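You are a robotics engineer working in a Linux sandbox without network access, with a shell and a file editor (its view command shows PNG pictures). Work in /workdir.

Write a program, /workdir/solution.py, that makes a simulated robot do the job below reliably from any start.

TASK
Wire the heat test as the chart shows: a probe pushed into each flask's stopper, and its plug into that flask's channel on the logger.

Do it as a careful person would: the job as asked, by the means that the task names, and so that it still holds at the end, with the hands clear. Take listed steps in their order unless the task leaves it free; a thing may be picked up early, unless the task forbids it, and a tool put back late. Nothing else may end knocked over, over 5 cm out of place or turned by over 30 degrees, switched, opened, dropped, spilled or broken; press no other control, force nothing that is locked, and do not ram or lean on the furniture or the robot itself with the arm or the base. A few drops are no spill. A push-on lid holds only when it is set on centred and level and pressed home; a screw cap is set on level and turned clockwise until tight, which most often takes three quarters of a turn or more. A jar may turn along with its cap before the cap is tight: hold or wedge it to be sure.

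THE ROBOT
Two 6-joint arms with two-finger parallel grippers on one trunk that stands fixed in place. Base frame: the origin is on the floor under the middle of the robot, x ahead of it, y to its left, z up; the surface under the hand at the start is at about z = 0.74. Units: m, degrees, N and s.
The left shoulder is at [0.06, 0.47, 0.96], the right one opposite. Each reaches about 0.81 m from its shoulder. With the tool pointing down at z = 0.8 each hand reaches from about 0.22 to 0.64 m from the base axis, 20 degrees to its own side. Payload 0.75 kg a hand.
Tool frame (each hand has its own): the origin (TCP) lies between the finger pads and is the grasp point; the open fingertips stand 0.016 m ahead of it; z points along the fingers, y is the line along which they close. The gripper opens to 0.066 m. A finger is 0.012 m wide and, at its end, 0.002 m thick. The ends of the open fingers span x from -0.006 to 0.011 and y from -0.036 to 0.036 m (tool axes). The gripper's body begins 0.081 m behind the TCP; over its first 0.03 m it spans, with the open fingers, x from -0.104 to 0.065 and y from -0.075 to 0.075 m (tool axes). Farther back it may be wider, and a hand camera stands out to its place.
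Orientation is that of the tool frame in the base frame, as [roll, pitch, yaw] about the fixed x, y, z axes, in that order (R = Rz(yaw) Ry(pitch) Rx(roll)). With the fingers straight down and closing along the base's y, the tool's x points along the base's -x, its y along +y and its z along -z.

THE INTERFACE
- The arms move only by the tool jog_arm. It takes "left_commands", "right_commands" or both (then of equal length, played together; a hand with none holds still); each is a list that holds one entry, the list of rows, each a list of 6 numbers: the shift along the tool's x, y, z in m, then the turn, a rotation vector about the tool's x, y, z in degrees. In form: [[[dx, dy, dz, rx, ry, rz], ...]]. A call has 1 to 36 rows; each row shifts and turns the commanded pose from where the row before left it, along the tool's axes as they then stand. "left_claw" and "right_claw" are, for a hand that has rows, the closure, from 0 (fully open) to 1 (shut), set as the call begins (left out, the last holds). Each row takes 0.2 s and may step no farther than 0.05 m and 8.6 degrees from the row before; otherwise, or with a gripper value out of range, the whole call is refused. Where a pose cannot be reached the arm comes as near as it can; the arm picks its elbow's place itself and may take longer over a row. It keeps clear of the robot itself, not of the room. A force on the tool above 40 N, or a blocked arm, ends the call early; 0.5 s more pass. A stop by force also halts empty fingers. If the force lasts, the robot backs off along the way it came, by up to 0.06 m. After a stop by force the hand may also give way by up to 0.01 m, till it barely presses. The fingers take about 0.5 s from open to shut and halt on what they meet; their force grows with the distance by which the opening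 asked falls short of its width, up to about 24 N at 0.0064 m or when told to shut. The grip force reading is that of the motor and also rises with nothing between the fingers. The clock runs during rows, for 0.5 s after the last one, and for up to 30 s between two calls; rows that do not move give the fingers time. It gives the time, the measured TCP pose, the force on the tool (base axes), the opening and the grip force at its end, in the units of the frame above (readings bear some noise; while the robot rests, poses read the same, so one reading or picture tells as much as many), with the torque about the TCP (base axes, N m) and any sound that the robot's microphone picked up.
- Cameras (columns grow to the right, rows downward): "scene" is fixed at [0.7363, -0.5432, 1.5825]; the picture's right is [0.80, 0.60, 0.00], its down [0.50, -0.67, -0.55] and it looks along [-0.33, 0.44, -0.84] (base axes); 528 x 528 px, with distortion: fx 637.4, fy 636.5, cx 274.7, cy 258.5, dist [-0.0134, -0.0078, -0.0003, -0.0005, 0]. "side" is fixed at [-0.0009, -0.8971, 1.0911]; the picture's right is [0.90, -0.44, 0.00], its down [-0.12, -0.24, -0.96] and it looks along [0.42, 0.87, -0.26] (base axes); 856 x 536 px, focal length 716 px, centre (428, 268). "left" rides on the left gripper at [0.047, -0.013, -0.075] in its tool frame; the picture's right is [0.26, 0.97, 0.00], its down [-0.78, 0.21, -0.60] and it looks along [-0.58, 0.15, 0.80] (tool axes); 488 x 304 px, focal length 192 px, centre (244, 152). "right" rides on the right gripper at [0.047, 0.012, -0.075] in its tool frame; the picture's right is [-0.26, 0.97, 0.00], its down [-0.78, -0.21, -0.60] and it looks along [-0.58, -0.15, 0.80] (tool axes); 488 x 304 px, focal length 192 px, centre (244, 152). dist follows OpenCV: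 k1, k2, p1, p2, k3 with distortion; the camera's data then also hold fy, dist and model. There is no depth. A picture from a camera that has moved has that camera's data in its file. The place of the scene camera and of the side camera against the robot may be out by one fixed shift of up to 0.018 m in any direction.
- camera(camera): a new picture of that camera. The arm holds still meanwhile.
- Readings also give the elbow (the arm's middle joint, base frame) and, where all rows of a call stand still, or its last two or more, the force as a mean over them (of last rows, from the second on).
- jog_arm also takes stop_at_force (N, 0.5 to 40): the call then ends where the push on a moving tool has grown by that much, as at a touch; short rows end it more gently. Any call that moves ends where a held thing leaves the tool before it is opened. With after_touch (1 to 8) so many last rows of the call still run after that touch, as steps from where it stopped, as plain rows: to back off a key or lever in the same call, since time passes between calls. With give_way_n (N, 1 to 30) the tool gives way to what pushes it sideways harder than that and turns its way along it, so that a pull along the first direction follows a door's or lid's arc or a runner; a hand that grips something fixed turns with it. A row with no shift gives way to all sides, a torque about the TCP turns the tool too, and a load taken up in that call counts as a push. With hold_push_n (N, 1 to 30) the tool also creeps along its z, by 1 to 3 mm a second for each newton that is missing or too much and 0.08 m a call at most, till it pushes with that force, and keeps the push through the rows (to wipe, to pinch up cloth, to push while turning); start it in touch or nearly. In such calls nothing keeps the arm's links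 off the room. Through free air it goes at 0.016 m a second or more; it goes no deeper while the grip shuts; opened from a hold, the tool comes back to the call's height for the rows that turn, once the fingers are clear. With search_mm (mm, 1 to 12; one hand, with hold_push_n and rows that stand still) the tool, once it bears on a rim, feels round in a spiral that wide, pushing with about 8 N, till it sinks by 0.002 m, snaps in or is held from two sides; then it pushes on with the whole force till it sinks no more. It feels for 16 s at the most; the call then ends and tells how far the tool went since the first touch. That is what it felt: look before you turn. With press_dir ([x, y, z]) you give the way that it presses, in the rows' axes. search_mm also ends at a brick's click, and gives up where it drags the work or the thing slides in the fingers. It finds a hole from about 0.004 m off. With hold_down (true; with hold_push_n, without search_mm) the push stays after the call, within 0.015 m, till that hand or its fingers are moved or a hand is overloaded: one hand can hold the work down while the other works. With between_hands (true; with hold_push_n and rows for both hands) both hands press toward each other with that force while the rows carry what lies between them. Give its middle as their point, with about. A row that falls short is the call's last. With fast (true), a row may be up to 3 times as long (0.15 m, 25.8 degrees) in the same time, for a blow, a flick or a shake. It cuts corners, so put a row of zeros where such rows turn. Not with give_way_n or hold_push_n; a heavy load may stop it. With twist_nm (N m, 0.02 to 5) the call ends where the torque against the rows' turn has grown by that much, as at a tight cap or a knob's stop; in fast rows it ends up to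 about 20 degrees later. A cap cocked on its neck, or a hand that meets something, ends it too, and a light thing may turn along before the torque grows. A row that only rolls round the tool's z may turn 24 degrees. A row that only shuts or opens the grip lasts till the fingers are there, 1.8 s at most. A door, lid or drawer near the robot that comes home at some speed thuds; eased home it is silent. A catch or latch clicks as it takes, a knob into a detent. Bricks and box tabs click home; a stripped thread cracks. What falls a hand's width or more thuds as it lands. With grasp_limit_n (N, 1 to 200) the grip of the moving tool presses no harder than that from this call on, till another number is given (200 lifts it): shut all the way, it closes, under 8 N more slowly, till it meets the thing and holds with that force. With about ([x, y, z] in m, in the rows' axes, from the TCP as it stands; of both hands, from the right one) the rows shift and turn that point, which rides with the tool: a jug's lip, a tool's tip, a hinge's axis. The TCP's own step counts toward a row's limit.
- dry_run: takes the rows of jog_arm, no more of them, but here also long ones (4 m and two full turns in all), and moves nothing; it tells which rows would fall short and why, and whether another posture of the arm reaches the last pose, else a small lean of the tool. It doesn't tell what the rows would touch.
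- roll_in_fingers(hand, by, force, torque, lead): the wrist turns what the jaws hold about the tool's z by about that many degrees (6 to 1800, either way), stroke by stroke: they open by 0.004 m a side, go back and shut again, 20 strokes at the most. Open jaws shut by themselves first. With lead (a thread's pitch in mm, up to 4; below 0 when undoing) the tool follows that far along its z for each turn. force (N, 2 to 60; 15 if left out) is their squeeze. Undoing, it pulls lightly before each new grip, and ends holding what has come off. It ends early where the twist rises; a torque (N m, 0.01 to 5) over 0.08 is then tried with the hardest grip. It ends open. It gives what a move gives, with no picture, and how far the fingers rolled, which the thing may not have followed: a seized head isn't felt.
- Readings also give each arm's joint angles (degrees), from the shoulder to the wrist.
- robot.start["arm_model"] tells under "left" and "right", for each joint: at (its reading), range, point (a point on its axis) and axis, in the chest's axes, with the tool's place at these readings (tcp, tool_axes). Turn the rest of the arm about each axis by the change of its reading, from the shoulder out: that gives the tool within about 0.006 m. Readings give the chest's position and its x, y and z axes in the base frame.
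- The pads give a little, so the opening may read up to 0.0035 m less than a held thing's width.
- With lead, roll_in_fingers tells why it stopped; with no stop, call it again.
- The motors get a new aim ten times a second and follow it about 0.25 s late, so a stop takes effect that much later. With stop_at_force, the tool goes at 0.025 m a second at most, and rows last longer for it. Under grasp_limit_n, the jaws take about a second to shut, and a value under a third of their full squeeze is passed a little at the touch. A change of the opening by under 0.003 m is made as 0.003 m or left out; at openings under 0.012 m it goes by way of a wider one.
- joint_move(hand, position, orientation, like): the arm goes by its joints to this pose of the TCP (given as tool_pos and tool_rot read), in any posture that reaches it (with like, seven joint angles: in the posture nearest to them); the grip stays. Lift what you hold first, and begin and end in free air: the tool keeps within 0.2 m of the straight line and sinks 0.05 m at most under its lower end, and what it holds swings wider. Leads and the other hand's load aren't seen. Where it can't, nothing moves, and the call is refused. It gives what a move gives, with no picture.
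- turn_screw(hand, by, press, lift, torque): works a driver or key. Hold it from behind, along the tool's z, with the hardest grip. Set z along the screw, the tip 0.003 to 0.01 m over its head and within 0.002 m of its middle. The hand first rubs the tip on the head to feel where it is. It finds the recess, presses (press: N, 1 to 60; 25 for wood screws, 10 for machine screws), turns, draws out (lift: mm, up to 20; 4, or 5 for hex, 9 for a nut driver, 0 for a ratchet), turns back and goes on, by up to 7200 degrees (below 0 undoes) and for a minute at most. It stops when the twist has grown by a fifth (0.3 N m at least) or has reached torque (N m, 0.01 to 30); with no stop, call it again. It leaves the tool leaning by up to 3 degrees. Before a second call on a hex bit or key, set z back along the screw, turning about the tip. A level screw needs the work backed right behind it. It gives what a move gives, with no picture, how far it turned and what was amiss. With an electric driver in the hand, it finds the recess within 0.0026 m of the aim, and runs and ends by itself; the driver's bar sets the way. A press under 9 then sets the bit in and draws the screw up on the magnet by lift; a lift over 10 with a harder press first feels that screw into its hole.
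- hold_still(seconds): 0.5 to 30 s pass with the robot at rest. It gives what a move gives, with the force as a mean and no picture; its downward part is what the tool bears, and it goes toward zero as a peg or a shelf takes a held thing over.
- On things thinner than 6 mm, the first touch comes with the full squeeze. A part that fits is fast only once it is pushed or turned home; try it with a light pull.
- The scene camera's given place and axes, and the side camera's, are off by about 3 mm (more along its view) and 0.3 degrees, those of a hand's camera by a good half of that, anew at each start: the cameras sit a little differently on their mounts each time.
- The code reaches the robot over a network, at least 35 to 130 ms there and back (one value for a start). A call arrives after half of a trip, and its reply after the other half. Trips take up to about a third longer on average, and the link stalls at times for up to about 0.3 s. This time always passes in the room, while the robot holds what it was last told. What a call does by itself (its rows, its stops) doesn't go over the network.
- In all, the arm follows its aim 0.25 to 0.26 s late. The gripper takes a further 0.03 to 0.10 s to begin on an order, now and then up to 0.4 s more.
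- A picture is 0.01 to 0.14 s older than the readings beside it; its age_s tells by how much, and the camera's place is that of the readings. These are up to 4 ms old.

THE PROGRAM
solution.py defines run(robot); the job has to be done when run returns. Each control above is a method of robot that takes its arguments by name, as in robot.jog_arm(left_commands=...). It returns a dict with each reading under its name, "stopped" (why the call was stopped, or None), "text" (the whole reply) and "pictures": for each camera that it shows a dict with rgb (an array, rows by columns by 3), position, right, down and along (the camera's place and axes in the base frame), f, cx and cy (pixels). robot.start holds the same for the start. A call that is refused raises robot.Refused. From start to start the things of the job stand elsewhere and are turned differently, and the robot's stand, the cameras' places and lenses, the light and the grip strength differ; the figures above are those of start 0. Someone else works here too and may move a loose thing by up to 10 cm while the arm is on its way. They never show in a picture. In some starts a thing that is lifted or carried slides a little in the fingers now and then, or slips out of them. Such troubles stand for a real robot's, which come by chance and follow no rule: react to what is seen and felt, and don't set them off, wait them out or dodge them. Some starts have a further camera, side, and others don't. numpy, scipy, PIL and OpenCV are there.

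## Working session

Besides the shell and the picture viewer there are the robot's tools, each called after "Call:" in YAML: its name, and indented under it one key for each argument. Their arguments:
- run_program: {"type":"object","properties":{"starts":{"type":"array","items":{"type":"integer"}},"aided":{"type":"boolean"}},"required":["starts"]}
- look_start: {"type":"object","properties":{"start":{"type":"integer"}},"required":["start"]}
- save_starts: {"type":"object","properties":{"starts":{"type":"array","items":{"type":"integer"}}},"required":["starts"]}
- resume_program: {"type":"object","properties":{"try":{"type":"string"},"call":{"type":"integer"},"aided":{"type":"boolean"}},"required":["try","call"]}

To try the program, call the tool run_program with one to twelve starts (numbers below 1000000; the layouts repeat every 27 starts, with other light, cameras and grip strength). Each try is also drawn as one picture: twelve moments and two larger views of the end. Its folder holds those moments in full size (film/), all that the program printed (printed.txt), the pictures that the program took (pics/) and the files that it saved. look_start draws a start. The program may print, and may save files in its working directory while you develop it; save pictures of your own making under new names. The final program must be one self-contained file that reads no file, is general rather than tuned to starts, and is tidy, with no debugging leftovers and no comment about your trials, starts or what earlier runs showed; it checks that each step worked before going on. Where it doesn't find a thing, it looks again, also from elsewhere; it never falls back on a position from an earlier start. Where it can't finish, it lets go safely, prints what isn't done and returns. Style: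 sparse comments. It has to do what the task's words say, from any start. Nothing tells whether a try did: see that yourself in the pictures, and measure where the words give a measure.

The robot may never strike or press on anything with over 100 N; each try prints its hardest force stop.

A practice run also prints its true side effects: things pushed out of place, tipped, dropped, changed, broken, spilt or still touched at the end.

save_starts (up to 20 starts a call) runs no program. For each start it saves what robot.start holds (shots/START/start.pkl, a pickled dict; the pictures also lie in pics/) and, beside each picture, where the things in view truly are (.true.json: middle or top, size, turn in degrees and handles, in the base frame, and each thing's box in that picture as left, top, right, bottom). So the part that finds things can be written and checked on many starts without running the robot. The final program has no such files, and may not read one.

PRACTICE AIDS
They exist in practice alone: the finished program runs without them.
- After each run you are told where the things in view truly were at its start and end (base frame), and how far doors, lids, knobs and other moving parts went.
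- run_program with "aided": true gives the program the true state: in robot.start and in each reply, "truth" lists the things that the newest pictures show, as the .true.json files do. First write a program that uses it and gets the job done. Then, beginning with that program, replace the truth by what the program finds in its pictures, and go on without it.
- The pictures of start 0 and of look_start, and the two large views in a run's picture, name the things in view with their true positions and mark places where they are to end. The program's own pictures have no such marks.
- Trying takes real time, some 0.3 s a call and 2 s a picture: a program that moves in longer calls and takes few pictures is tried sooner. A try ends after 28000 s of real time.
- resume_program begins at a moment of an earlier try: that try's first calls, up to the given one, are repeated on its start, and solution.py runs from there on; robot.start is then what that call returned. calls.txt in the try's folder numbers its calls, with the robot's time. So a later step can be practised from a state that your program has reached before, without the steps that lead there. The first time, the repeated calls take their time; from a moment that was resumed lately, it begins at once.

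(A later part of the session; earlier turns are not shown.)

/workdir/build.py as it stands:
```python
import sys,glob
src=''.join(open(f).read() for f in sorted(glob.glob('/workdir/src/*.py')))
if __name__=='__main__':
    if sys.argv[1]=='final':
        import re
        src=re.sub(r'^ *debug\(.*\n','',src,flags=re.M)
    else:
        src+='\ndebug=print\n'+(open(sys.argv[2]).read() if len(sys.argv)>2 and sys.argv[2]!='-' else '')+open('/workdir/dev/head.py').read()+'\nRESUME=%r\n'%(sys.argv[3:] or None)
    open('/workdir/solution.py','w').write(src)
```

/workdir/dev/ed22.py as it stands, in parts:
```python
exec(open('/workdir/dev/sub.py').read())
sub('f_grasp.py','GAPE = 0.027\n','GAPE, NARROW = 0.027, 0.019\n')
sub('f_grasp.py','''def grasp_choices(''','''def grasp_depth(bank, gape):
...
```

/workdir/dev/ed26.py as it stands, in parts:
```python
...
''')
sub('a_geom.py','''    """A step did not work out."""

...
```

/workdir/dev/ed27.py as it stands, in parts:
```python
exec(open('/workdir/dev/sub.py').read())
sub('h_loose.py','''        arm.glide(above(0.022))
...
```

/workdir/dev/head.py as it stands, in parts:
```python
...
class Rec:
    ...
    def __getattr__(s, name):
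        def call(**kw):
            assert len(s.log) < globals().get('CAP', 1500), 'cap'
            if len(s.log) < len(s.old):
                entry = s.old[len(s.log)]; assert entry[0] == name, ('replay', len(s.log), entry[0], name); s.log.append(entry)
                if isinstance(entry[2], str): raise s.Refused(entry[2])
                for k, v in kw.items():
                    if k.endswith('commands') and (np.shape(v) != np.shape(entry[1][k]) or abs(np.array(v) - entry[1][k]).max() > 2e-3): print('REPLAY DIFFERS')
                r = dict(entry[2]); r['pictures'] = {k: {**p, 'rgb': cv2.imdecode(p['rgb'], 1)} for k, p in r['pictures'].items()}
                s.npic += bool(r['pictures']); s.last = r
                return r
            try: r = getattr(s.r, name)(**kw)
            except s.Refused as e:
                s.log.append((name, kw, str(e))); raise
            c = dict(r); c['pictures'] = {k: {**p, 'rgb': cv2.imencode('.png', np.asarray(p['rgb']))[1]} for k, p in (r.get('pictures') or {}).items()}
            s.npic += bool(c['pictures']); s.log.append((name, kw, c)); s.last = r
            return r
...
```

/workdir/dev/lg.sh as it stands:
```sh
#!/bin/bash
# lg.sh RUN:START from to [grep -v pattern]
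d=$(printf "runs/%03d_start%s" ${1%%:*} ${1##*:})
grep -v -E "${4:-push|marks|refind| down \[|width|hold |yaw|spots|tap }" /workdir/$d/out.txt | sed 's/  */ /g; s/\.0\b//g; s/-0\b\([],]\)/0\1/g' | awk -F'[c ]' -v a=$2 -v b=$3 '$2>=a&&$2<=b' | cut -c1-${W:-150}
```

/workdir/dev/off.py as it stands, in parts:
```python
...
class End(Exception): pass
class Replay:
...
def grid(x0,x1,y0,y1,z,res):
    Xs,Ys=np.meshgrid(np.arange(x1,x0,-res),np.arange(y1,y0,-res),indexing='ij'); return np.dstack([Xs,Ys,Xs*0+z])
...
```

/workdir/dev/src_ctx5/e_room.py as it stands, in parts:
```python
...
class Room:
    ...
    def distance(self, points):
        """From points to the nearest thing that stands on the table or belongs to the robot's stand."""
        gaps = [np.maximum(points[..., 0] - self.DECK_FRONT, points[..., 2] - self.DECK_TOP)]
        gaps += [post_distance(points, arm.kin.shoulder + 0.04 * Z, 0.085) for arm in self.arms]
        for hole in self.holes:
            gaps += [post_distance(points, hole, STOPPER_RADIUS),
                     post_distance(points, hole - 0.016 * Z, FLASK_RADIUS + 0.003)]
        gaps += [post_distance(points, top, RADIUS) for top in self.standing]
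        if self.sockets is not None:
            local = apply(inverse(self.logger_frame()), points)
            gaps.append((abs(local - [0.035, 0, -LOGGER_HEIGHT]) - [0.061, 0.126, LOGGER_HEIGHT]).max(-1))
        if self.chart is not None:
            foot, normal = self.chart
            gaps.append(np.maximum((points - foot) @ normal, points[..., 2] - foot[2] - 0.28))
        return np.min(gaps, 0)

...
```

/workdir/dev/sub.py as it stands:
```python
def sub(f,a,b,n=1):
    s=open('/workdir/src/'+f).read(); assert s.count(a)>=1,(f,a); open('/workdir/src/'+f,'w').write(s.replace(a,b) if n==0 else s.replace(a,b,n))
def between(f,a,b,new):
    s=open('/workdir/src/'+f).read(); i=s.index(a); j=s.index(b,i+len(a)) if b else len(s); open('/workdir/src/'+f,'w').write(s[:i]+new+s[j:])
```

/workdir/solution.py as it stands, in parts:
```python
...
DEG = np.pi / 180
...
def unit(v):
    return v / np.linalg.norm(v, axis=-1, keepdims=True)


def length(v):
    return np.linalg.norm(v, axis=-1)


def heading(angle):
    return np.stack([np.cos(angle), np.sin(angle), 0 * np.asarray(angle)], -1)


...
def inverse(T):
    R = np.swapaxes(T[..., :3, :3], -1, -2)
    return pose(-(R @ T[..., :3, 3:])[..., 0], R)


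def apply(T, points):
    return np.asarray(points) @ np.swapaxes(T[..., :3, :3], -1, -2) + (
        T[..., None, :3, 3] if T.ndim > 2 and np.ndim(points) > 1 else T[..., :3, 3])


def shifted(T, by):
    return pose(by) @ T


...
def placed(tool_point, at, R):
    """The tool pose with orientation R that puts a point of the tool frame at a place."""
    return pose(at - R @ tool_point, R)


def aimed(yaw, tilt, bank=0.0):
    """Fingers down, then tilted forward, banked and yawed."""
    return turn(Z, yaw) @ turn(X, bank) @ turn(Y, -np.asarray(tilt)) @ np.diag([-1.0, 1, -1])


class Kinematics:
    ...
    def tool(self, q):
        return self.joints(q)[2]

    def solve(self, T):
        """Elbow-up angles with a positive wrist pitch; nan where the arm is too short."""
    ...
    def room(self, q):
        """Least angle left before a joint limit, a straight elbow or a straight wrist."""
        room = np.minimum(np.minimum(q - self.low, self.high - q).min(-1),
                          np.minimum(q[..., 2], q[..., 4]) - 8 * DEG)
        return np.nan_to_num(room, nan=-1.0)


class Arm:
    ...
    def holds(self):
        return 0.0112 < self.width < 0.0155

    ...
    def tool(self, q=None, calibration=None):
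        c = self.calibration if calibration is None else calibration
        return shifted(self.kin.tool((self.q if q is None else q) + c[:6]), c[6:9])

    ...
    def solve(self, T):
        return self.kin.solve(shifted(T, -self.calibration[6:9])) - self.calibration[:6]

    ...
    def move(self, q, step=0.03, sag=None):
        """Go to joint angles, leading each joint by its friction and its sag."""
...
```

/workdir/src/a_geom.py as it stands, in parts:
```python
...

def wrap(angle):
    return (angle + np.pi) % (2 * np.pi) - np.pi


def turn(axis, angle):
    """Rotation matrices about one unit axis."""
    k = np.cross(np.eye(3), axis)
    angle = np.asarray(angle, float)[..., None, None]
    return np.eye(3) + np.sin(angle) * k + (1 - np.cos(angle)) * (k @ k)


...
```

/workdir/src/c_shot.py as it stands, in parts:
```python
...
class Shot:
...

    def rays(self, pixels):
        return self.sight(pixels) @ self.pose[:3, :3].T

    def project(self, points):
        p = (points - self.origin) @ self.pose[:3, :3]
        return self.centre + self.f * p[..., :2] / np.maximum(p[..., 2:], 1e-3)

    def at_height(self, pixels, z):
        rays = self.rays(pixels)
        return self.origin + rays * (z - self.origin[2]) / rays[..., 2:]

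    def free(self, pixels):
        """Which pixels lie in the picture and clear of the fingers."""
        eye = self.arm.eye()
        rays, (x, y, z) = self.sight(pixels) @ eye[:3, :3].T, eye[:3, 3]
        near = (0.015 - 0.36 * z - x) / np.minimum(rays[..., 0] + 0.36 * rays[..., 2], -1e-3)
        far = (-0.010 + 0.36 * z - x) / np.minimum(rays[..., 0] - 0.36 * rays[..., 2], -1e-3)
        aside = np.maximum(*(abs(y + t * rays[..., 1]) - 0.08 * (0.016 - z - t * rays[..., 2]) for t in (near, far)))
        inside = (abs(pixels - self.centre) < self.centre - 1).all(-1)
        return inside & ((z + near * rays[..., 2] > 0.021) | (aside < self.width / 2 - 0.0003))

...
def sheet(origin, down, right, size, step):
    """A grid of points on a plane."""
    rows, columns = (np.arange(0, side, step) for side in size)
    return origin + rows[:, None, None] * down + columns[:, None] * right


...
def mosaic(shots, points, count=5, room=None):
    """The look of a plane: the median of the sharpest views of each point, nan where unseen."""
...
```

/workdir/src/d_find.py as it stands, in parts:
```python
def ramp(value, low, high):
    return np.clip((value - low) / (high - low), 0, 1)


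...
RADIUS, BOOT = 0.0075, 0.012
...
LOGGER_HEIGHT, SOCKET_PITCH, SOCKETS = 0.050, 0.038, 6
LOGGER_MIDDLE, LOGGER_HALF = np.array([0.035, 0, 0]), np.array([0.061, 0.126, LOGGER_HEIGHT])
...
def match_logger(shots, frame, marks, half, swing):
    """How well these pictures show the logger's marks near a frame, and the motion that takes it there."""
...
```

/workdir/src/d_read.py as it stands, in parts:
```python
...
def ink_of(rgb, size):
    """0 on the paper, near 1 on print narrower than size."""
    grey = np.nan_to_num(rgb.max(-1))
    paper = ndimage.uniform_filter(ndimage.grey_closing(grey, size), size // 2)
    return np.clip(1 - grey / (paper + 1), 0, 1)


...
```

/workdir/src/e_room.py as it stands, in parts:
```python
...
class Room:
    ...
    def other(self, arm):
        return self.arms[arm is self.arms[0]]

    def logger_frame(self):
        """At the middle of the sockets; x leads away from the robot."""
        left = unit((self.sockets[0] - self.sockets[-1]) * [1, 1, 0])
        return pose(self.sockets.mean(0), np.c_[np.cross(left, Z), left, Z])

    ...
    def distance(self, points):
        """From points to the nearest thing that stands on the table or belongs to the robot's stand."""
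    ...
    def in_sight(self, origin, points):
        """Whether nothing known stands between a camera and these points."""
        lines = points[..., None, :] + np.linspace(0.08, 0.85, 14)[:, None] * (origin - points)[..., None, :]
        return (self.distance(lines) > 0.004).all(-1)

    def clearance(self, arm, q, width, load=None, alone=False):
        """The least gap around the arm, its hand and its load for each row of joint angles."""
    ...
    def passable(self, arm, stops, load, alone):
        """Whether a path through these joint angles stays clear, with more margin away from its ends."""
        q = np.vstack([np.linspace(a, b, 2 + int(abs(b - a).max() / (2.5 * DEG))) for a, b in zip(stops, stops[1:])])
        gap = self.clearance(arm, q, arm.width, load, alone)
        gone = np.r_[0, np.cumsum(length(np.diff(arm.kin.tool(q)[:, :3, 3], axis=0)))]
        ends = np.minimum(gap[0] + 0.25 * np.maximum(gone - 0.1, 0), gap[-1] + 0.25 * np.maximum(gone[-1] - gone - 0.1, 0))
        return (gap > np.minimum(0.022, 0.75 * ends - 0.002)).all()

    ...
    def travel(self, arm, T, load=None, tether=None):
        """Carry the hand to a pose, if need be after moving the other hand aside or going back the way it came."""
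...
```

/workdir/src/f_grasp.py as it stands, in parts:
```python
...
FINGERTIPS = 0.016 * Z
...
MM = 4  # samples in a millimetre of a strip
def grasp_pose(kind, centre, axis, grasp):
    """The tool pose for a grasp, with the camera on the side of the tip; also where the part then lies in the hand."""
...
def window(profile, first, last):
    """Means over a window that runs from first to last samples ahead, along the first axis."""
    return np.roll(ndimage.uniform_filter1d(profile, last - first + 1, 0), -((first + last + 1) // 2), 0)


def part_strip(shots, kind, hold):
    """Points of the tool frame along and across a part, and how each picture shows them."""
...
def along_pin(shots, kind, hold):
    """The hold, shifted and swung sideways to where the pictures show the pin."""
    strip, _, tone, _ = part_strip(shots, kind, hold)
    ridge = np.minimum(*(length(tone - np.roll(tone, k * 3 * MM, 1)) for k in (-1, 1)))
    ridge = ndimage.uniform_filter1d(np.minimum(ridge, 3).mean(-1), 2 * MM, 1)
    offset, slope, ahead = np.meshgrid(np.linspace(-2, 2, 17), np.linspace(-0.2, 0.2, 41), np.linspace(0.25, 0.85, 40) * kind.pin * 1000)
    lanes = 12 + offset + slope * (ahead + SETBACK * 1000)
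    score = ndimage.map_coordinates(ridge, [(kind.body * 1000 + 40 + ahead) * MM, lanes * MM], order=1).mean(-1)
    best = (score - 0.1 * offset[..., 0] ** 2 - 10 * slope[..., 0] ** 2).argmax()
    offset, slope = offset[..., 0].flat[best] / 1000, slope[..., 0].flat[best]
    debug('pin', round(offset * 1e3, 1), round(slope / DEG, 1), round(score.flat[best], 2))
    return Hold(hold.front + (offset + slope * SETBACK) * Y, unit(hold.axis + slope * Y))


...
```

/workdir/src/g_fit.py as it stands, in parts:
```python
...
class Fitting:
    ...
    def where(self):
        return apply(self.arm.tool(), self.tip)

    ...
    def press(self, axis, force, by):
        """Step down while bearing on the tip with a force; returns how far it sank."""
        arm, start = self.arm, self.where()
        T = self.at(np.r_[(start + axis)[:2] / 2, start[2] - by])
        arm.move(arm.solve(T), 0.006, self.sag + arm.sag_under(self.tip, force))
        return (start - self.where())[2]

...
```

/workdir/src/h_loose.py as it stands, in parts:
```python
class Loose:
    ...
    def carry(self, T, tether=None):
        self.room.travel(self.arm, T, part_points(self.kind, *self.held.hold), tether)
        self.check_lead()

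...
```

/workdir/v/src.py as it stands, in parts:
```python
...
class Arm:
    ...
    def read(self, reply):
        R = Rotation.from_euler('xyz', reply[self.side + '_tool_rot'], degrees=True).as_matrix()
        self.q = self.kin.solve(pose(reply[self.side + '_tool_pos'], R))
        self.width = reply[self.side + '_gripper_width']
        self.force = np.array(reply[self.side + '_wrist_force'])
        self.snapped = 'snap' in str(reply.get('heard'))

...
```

```bash
cd /workdir && cat > dev/ed28.py <<'EOF'
exec(open('/workdir/dev/sub.py').read())
between('a_geom.py','def wrap(angle):','def turn(axis','')
between('c_shot.py','    def at_height(','    def free(','')
sub('f_grasp.py','''    strip, _, tone, _ = part_strip(shots, kind, hold)
    ridge''','''    tone = part_strip(shots, kind, hold)[2]
    ridge''')
EOF
python3 dev/ed28.py; grep -n "\.rays(" src/*.py; awk 'length>120 && !/^ *debug\(/ {print FILENAME":"FNR": "$0}' src/*.py
```

```text
src/c_shot.py:144:             value *= cv2.resize(room.in_sight(shot.origin, points[4::8, 4::8]).astype(np.float32), value.shape[::-1]) > 0.9
src/d_find.py:58:         ends, flanks = (abs(end - 0.008) < 0.0035) & (abs(across) < 0.008), (end < 0) & (abs(abs(across) - 0.0125) < 0.002)
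src/d_find.py:93:     steel = ramp(pale - pale[:, [2, 10]].max(1, keepdims=True), 0.05, 0.3) * ramp(rgb[..., 2] / (rgb[..., 0] + 1), 0.55, 0.75)
src/d_find.py:131:     cable, boot, pin = np.transpose([end_signs(shot, centre + half * way, way, body, stub) for way, stub in zip((-axis, axis), stubs)])
src/d_find.py:243:     fine, coarse = (ndimage.gaussian_filter(np.where(seen, grey, 0), s) / (ndimage.gaussian_filter(1.0 * seen, s) + 1e-6) for s in (0.8, 3))
src/d_find.py:258:         both, own, other = (cv2.matchTemplate(a, b, cv2.TM_CCORR) for a, b in ((image, turned), (seen, turned ** 2), (image ** 2, mask)))
src/d_find.py:290:             mean, square, colour = (cv2.filter2D(v, -1, top / top.sum()) for v in (grey, grey ** 2, np.ptp(rgb, axis=-1)))
src/d_read.py:43:         ink = ink_of(mosaic(shots, sheet(socket + 0.048 * back - 0.015 * right, -back, right, (0.037, 0.03), 0.0005), 3), 30)
src/e_room.py:70:         return (abs(apply(inverse(self.logger_frame()), points) - LOGGER_MIDDLE + LOGGER_HEIGHT * Z) - LOGGER_HALF).max(-1)
src/e_room.py:83:         gaps += [post_distance(points, self.opening(kind, index) + (kind.body + BOOT) * Z, RADIUS) for kind, index in self.standing]
src/e_room.py:117:         ends = np.minimum(gap[0] + 0.25 * np.maximum(gone - 0.1, 0), gap[-1] + 0.25 * np.maximum(gone[-1] - gone - 0.1, 0))
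src/e_room.py:167:             if height < goal - 0.02 and arm.kin.room(q) > 0 and (goal < 0.1 or self.passable(arm, [arm.q, q], None, False)):
src/e_room.py:193:         worth[best] += 100 * (self.clearance(arm, arm.solve(T[best]), arm.OPENING, alone=not self.other(arm).holds()) > 0.03)
src/e_room.py:219:             score, motion = match_logger(shots, self.logger_frame(), self.marks, *((0.4, 120) if spread > 1 else (0.26, 40)))
src/f_grasp.py:40:     """Grasps with the tilts that suit an insertion or, if none are given, any that will do to shift a part; best first."""
src/f_grasp.py:115:     away, up, swing = (v.ravel() for v in np.radians(np.meshgrid(np.arange(95, 131, 5), np.arange(6, 31, 4), np.arange(-45, 46, 15))))
src/f_grasp.py:166:     offset, slope, ahead = np.meshgrid(np.linspace(-2, 2, 17), np.linspace(-0.2, 0.2, 41), np.linspace(0.25, 0.85, 40) * kind.pin * 1000)
src/f_grasp.py:184:     end = np.min([length(shaft - other) for other in sides + [ahead]], 0) + length(window(tone, -MM, -1) - window(tone, 1, MM))
src/g_fit.py:10:     """Yaws from which a held part might go into an opening, the degrees of joint travel each leaves, and its joint angles."""
src/g_fit.py:31:         room.travel(arm, stopper @ placed(FINGERTIPS, np.array([-0.085, 0.035 * side, up]), aimed(-side * 15 * DEG, tilt * DEG)))
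src/g_fit.py:73:         self.yaw = yaws[ok[(np.minimum(slack[ok], 25) - 0.2 * abs(yaws[ok] / DEG) + 3000 * np.minimum(gap, 0.008)).argmax()]]
src/g_fit.py:184:                 if floor < self.where()[2] < mouth[2] - 0.3 * self.kind.play and length((self.where() - place)[:2]) < 0.003:
src/h_loose.py:20:         parts = distinct([part for shot in shots if shot.arm is self.arm for part in self.find(shot, centre, (0.22, 0.32))])
src/h_loose.py:50:         cost = [[np.sqrt(length(old.centre - new.centre) + 0.02 * length(old.axis - new.axis) + 0.002) - 0.01 * new.score
src/h_loose.py:55:         """Bring the places up to date, searching ever wider until the wanted parts are seen; returns the numbers seen."""
src/h_loose.py:70:             points = np.vstack([centres, grid[(length(grid[:, None] - centres).min(1) < reach) & (self.room.distance(grid) > 0)]])
src/h_loose.py:147:         T = grasp_pose(self.kind, np.array(centre), heading(self.arm.sign * np.radians([90, 75, 60, 45])), self.held.grasp)[0]
src/h_loose.py:189:         """Get a part into the hand; one that is held poorly, or unfit for its insertion, is laid down and taken anew."""
src/h_loose.py:209:                 self.carry(shifted(self.arm.tool(), -inward * unit(self.arm.sign * Y + (self.where()[0] - 0.33) / 0.1 * X)))
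src/i_job.py:141:         probe_way, plug_way = self.probes.way(probe_pose, plug_pose[:3, 3]), self.plugs.way(plug_pose, self.probes.where())
```

```bash
cd /workdir && cat > dev/ed29.py <<'EOF'
exec(open('/workdir/dev/sub.py').read())
between('c_shot.py','    def rays(','    def project(','')
sub('c_shot.py','''            value *= cv2.resize(room.in_sight(shot.origin, points[4::8, 4::8]).astype(np.float32), value.shape[::-1]) > 0.9
''','''            clear = room.in_sight(shot.origin, points[4::8, 4::8]).astype(np.float32)
            value *= cv2.resize(clear, value.shape[::-1]) > 0.9
''')
sub('d_find.py','''        ends, flanks = (abs(end - 0.008) < 0.0035) & (abs(across) < 0.008), (end < 0) & (abs(abs(across) - 0.0125) < 0.002)
''','''        ends = (abs(end - 0.008) < 0.0035) & (abs(across) < 0.008)
        flanks = (end < 0) & (abs(abs(across) - 0.0125) < 0.002)
''')
sub('d_find.py','''    steel = ramp(pale - pale[:, [2, 10]].max(1, keepdims=True), 0.05, 0.3) * ramp(rgb[..., 2] / (rgb[..., 0] + 1), 0.55, 0.75)
''','''    grey = ramp(rgb[..., 2] / (rgb[..., 0] + 1), 0.55, 0.75)
    steel = ramp(pale - pale[:, [2, 10]].max(1, keepdims=True), 0.05, 0.3) * grey
''')
sub('d_find.py','''body, stub) for way, stub in zip((-axis, axis), stubs)])''','''body, stub)
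                                     for way, stub in zip((-axis, axis), stubs)])''')
sub('d_find.py','''    fine, coarse = (ndimage.gaussian_filter(np.where(seen, grey, 0), s) / (ndimage.gaussian_filter(1.0 * seen, s) + 1e-6) for s in (0.8, 3))
''','''    grey = np.where(seen, grey, 0)
    fine, coarse = (ndimage.gaussian_filter(grey, s) / (ndimage.gaussian_filter(1.0 * seen, s) + 1e-6) for s in (0.8, 3))
'''.replace(' for s in (0.8, 3))','\n                    for s in (0.8, 3))'))
sub('d_find.py','''cv2.TM_CCORR) for a, b in''','''cv2.TM_CCORR)
                            for a, b in''')
sub('d_find.py','''top / top.sum()) for v in''','''top / top.sum())
                                    for v in''')
sub('d_read.py','''        ink = ink_of(mosaic(shots, sheet(socket + 0.048 * back - 0.015 * right, -back, right, (0.037, 0.03), 0.0005), 3), 30)
''','''        field = sheet(socket + 0.048 * back - 0.015 * right, -back, right, (0.037, 0.03), 0.0005)
        ink = ink_of(mosaic(shots, field, 3), 30)
''')
sub('e_room.py','''        return (abs(apply(inverse(self.logger_frame()), points) - LOGGER_MIDDLE + LOGGER_HEIGHT * Z) - LOGGER_HALF).max(-1)
''','''        local = apply(inverse(self.logger_frame()), points)
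        return (abs(local - LOGGER_MIDDLE + LOGGER_HEIGHT * Z) - LOGGER_HALF).max(-1)
''')
sub('e_room.py','''* Z, RADIUS) for kind, index in self.standing]''','''* Z, RADIUS)
                 for kind, index in self.standing]''')
sub('e_room.py','''np.maximum(gone - 0.1, 0), gap[-1]''','''np.maximum(gone - 0.1, 0),
                          gap[-1]''')
sub('e_room.py','''            if height < goal - 0.02 and arm.kin.room(q) > 0 and (goal < 0.1 or self.passable(arm, [arm.q, q], None, False)):
                return arm.move(q, 0.015)
''','''            if height < goal - 0.02 and arm.kin.room(q) > 0:
                if goal < 0.1 or self.passable(arm, [arm.q, q], None, False):
                    return arm.move(q, 0.015)
''')
sub('e_room.py','''        worth[best] += 100 * (self.clearance(arm, arm.solve(T[best]), arm.OPENING, alone=not self.other(arm).holds()) > 0.03)
''','''        gap = self.clearance(arm, arm.solve(T[best]), arm.OPENING, alone=not self.other(arm).holds())
        worth[best] += 100 * (gap > 0.03)
''')
sub('e_room.py','''            score, motion = match_logger(shots, self.logger_frame(), self.marks, *((0.4, 120) if spread > 1 else (0.26, 40)))
''','''            half, swing = (0.4, 120) if spread > 1 else (0.26, 40)
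            score, motion = match_logger(shots, self.logger_frame(), self.marks, half, swing)
''')
sub('f_grasp.py','''"""Grasps with the tilts that suit an insertion or, if none are given, any that will do to shift a part; best first."""''',
'''"""Grasps, best first, with the tilts that suit an insertion; without tilts, any that will do to shift a part."""''')
sub('f_grasp.py','''np.radians(np.meshgrid(np.arange(95, 131, 5)''','''np.radians(np.meshgrid(
        np.arange(95, 131, 5)''')
sub('f_grasp.py','''np.linspace(-0.2, 0.2, 41), np.linspace(0.25''','''np.linspace(-0.2, 0.2, 41),
                                       np.linspace(0.25''')
sub('f_grasp.py','''    end = np.min([length(shaft - other) for other in sides + [ahead]], 0) + length(window(tone, -MM, -1) - window(tone, 1, MM))
''','''    end = np.min([length(shaft - other) for other in sides + [ahead]], 0)
    end += length(window(tone, -MM, -1) - window(tone, 1, MM))
''')
sub('g_fit.py','''"""Yaws from which a held part might go into an opening, the degrees of joint travel each leaves, and its joint angles."""''',
'''"""Yaws for going into an opening, the degrees of joint travel that each leaves, and its joint angles."""''')
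sub('g_fit.py','''        room.travel(arm, stopper @ placed(FINGERTIPS, np.array([-0.085, 0.035 * side, up]), aimed(-side * 15 * DEG, tilt * DEG)))
''','''        view = placed(FINGERTIPS, np.array([-0.085, 0.035 * side, up]), aimed(-side * 15 * DEG, tilt * DEG))
        room.travel(arm, stopper @ view)
''')
sub('g_fit.py','''        self.yaw = yaws[ok[(np.minimum(slack[ok], 25) - 0.2 * abs(yaws[ok] / DEG) + 3000 * np.minimum(gap, 0.008)).argmax()]]
''','''        worth = np.minimum(slack[ok], 25) - 0.2 * abs(yaws[ok] / DEG) + 3000 * np.minimum(gap, 0.008)
        self.yaw = yaws[ok[worth.argmax()]]
''')
sub('g_fit.py','''                if floor < self.where()[2] < mouth[2] - 0.3 * self.kind.play and length((self.where() - place)[:2]) < 0.003:
                    self.press(self.where(), -force * Z, self.kind.play / 2)
''','''                tip = self.where()
                if floor < tip[2] < mouth[2] - 0.3 * self.kind.play and length((tip - place)[:2]) < 0.003:
                    self.press(tip, -force * Z, self.kind.play / 2)
''')
sub('h_loose.py','''if shot.arm is self.arm for part in''','''if shot.arm is self.arm
                          for part in''')
sub('h_loose.py','''+ 0.002) - 0.01 * new.score
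                 for new in found]''','''+ 0.002)
                 - 0.01 * new.score for new in found]''')
sub('h_loose.py','''"""Bring the places up to date, searching ever wider until the wanted parts are seen; returns the numbers seen."""''',
'''"""Bring the places up to date, searching ever wider for the wanted parts; returns the numbers seen."""''')
sub('h_loose.py','''            points = np.vstack([centres, grid[(length(grid[:, None] - centres).min(1) < reach) & (self.room.distance(grid) > 0)]])
''','''            near = length(grid[:, None] - centres).min(1) < reach
            points = np.vstack([centres, grid[near & (self.room.distance(grid) > 0)]])
''')
sub('h_loose.py','''        T = grasp_pose(self.kind, np.array(centre), heading(self.arm.sign * np.radians([90, 75, 60, 45])), self.held.grasp)[0]
''','''        axes = heading(self.arm.sign * np.radians([90, 75, 60, 45]))
        T = grasp_pose(self.kind, np.array(centre), axes, self.held.grasp)[0]
''')
sub('h_loose.py','''"""Get a part into the hand; one that is held poorly, or unfit for its insertion, is laid down and taken anew."""''',
'''"""Get a part into the hand; if the hold is poor or unfit for its insertion, lay it down and take it anew."""''')
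sub('h_loose.py','''                self.carry(shifted(self.arm.tool(), -inward * unit(self.arm.sign * Y + (self.where()[0] - 0.33) / 0.1 * X)))
''','''                outward = unit(self.arm.sign * Y + (self.where()[0] - 0.33) / 0.1 * X)
                self.carry(shifted(self.arm.tool(), -inward * outward))
''')
sub('i_job.py','''        probe_way, plug_way = self.probes.way(probe_pose, plug_pose[:3, 3]), self.plugs.way(plug_pose, self.probes.where())
''','''        probe_way = self.probes.way(probe_pose, plug_pose[:3, 3])
        plug_way = self.plugs.way(plug_pose, self.probes.where())
''')
EOF
python3 dev/ed29.py; awk 'length>120 && !/^ *debug\(/ {print FILENAME":"FNR": "$0}' src/*.py
python3 build.py final
cat > dev/t51.py <<'EOF'
# replay a recorded run against the FINAL build and compare every command
exec(open('/workdir/dev/off.py').read())
import runpy
g=runpy.run_path('/workdir/solution.py')
class Check(Replay):
    worst=0
    def __getattr__(s,name):
        f=Replay.__getattr__(s,name)
        def call(**kw):
            if s.i<len(s.log):
                old=s.log[s.i][1]
                for k,v in kw.items():
                    if k.endswith('commands'):
                        if k not in old or np.shape(v)!=np.shape(old[k]): raise End(('shape',s.i))
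                        s.worst=max(s.worst,abs(np.array(v)-old[k]).max())
            return f(**kw)
        return call
for d in sys.argv[1:]:
    r=Check(d); t=time.time()
    try: g['run'](r)
    except End as e: print('end',e)
    print(d,r.i,len(r.log),r.worst,round(time.time()-t))
EOF
python3 dev/t51.py 42:178 42:154; mkdir -p dev/src_ctx13a; cp src/*.py dev/src_ctx13a/
```

```text
All leads are wired as the chart shows.
42:178 817 817 0.058074120373171584 125
end ('shape', 603)
42:154 603 1011 0.0075361983293414925 101
```

```bash
cd /workdir && sed 's#/workdir/solution.py#/tmp/old.py#' dev/t51.py > /tmp/t51b.py && cat dev/src_ctx12a/*.py | grep -v -E '^ *debug\(' > /tmp/old.py && python3 /tmp/t51b.py 42:154; W=150 dev/lg.sh 42:154 596 606 'xxxx'
```

```text
end ('shape', 603)
42:154 603 1011 0.0075361983293414925 124
[c601 p113] pin 0.5 -0.6 2.24
[c601 p113] marks [[-36.5, -1.5], [2.25, -1.5], [55, 1.5]] 3.4
[c601 p113] hold [ 0.3 -0.6 -0.2] [5.2 1.1] 2.1 1 True
[c601 p113] tip moved 5.6 True True
[c601 p113] spots [[-0.7, -0.9], [-0.4, 0.6], [1.2, -5.6]]
```

```bash
cd /workdir && sed -i "s/globals().get('CAP', 1500)/globals().get('CAP', 1700)/" dev/head.py && python3 build.py dev
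```

```text
(no output)
```

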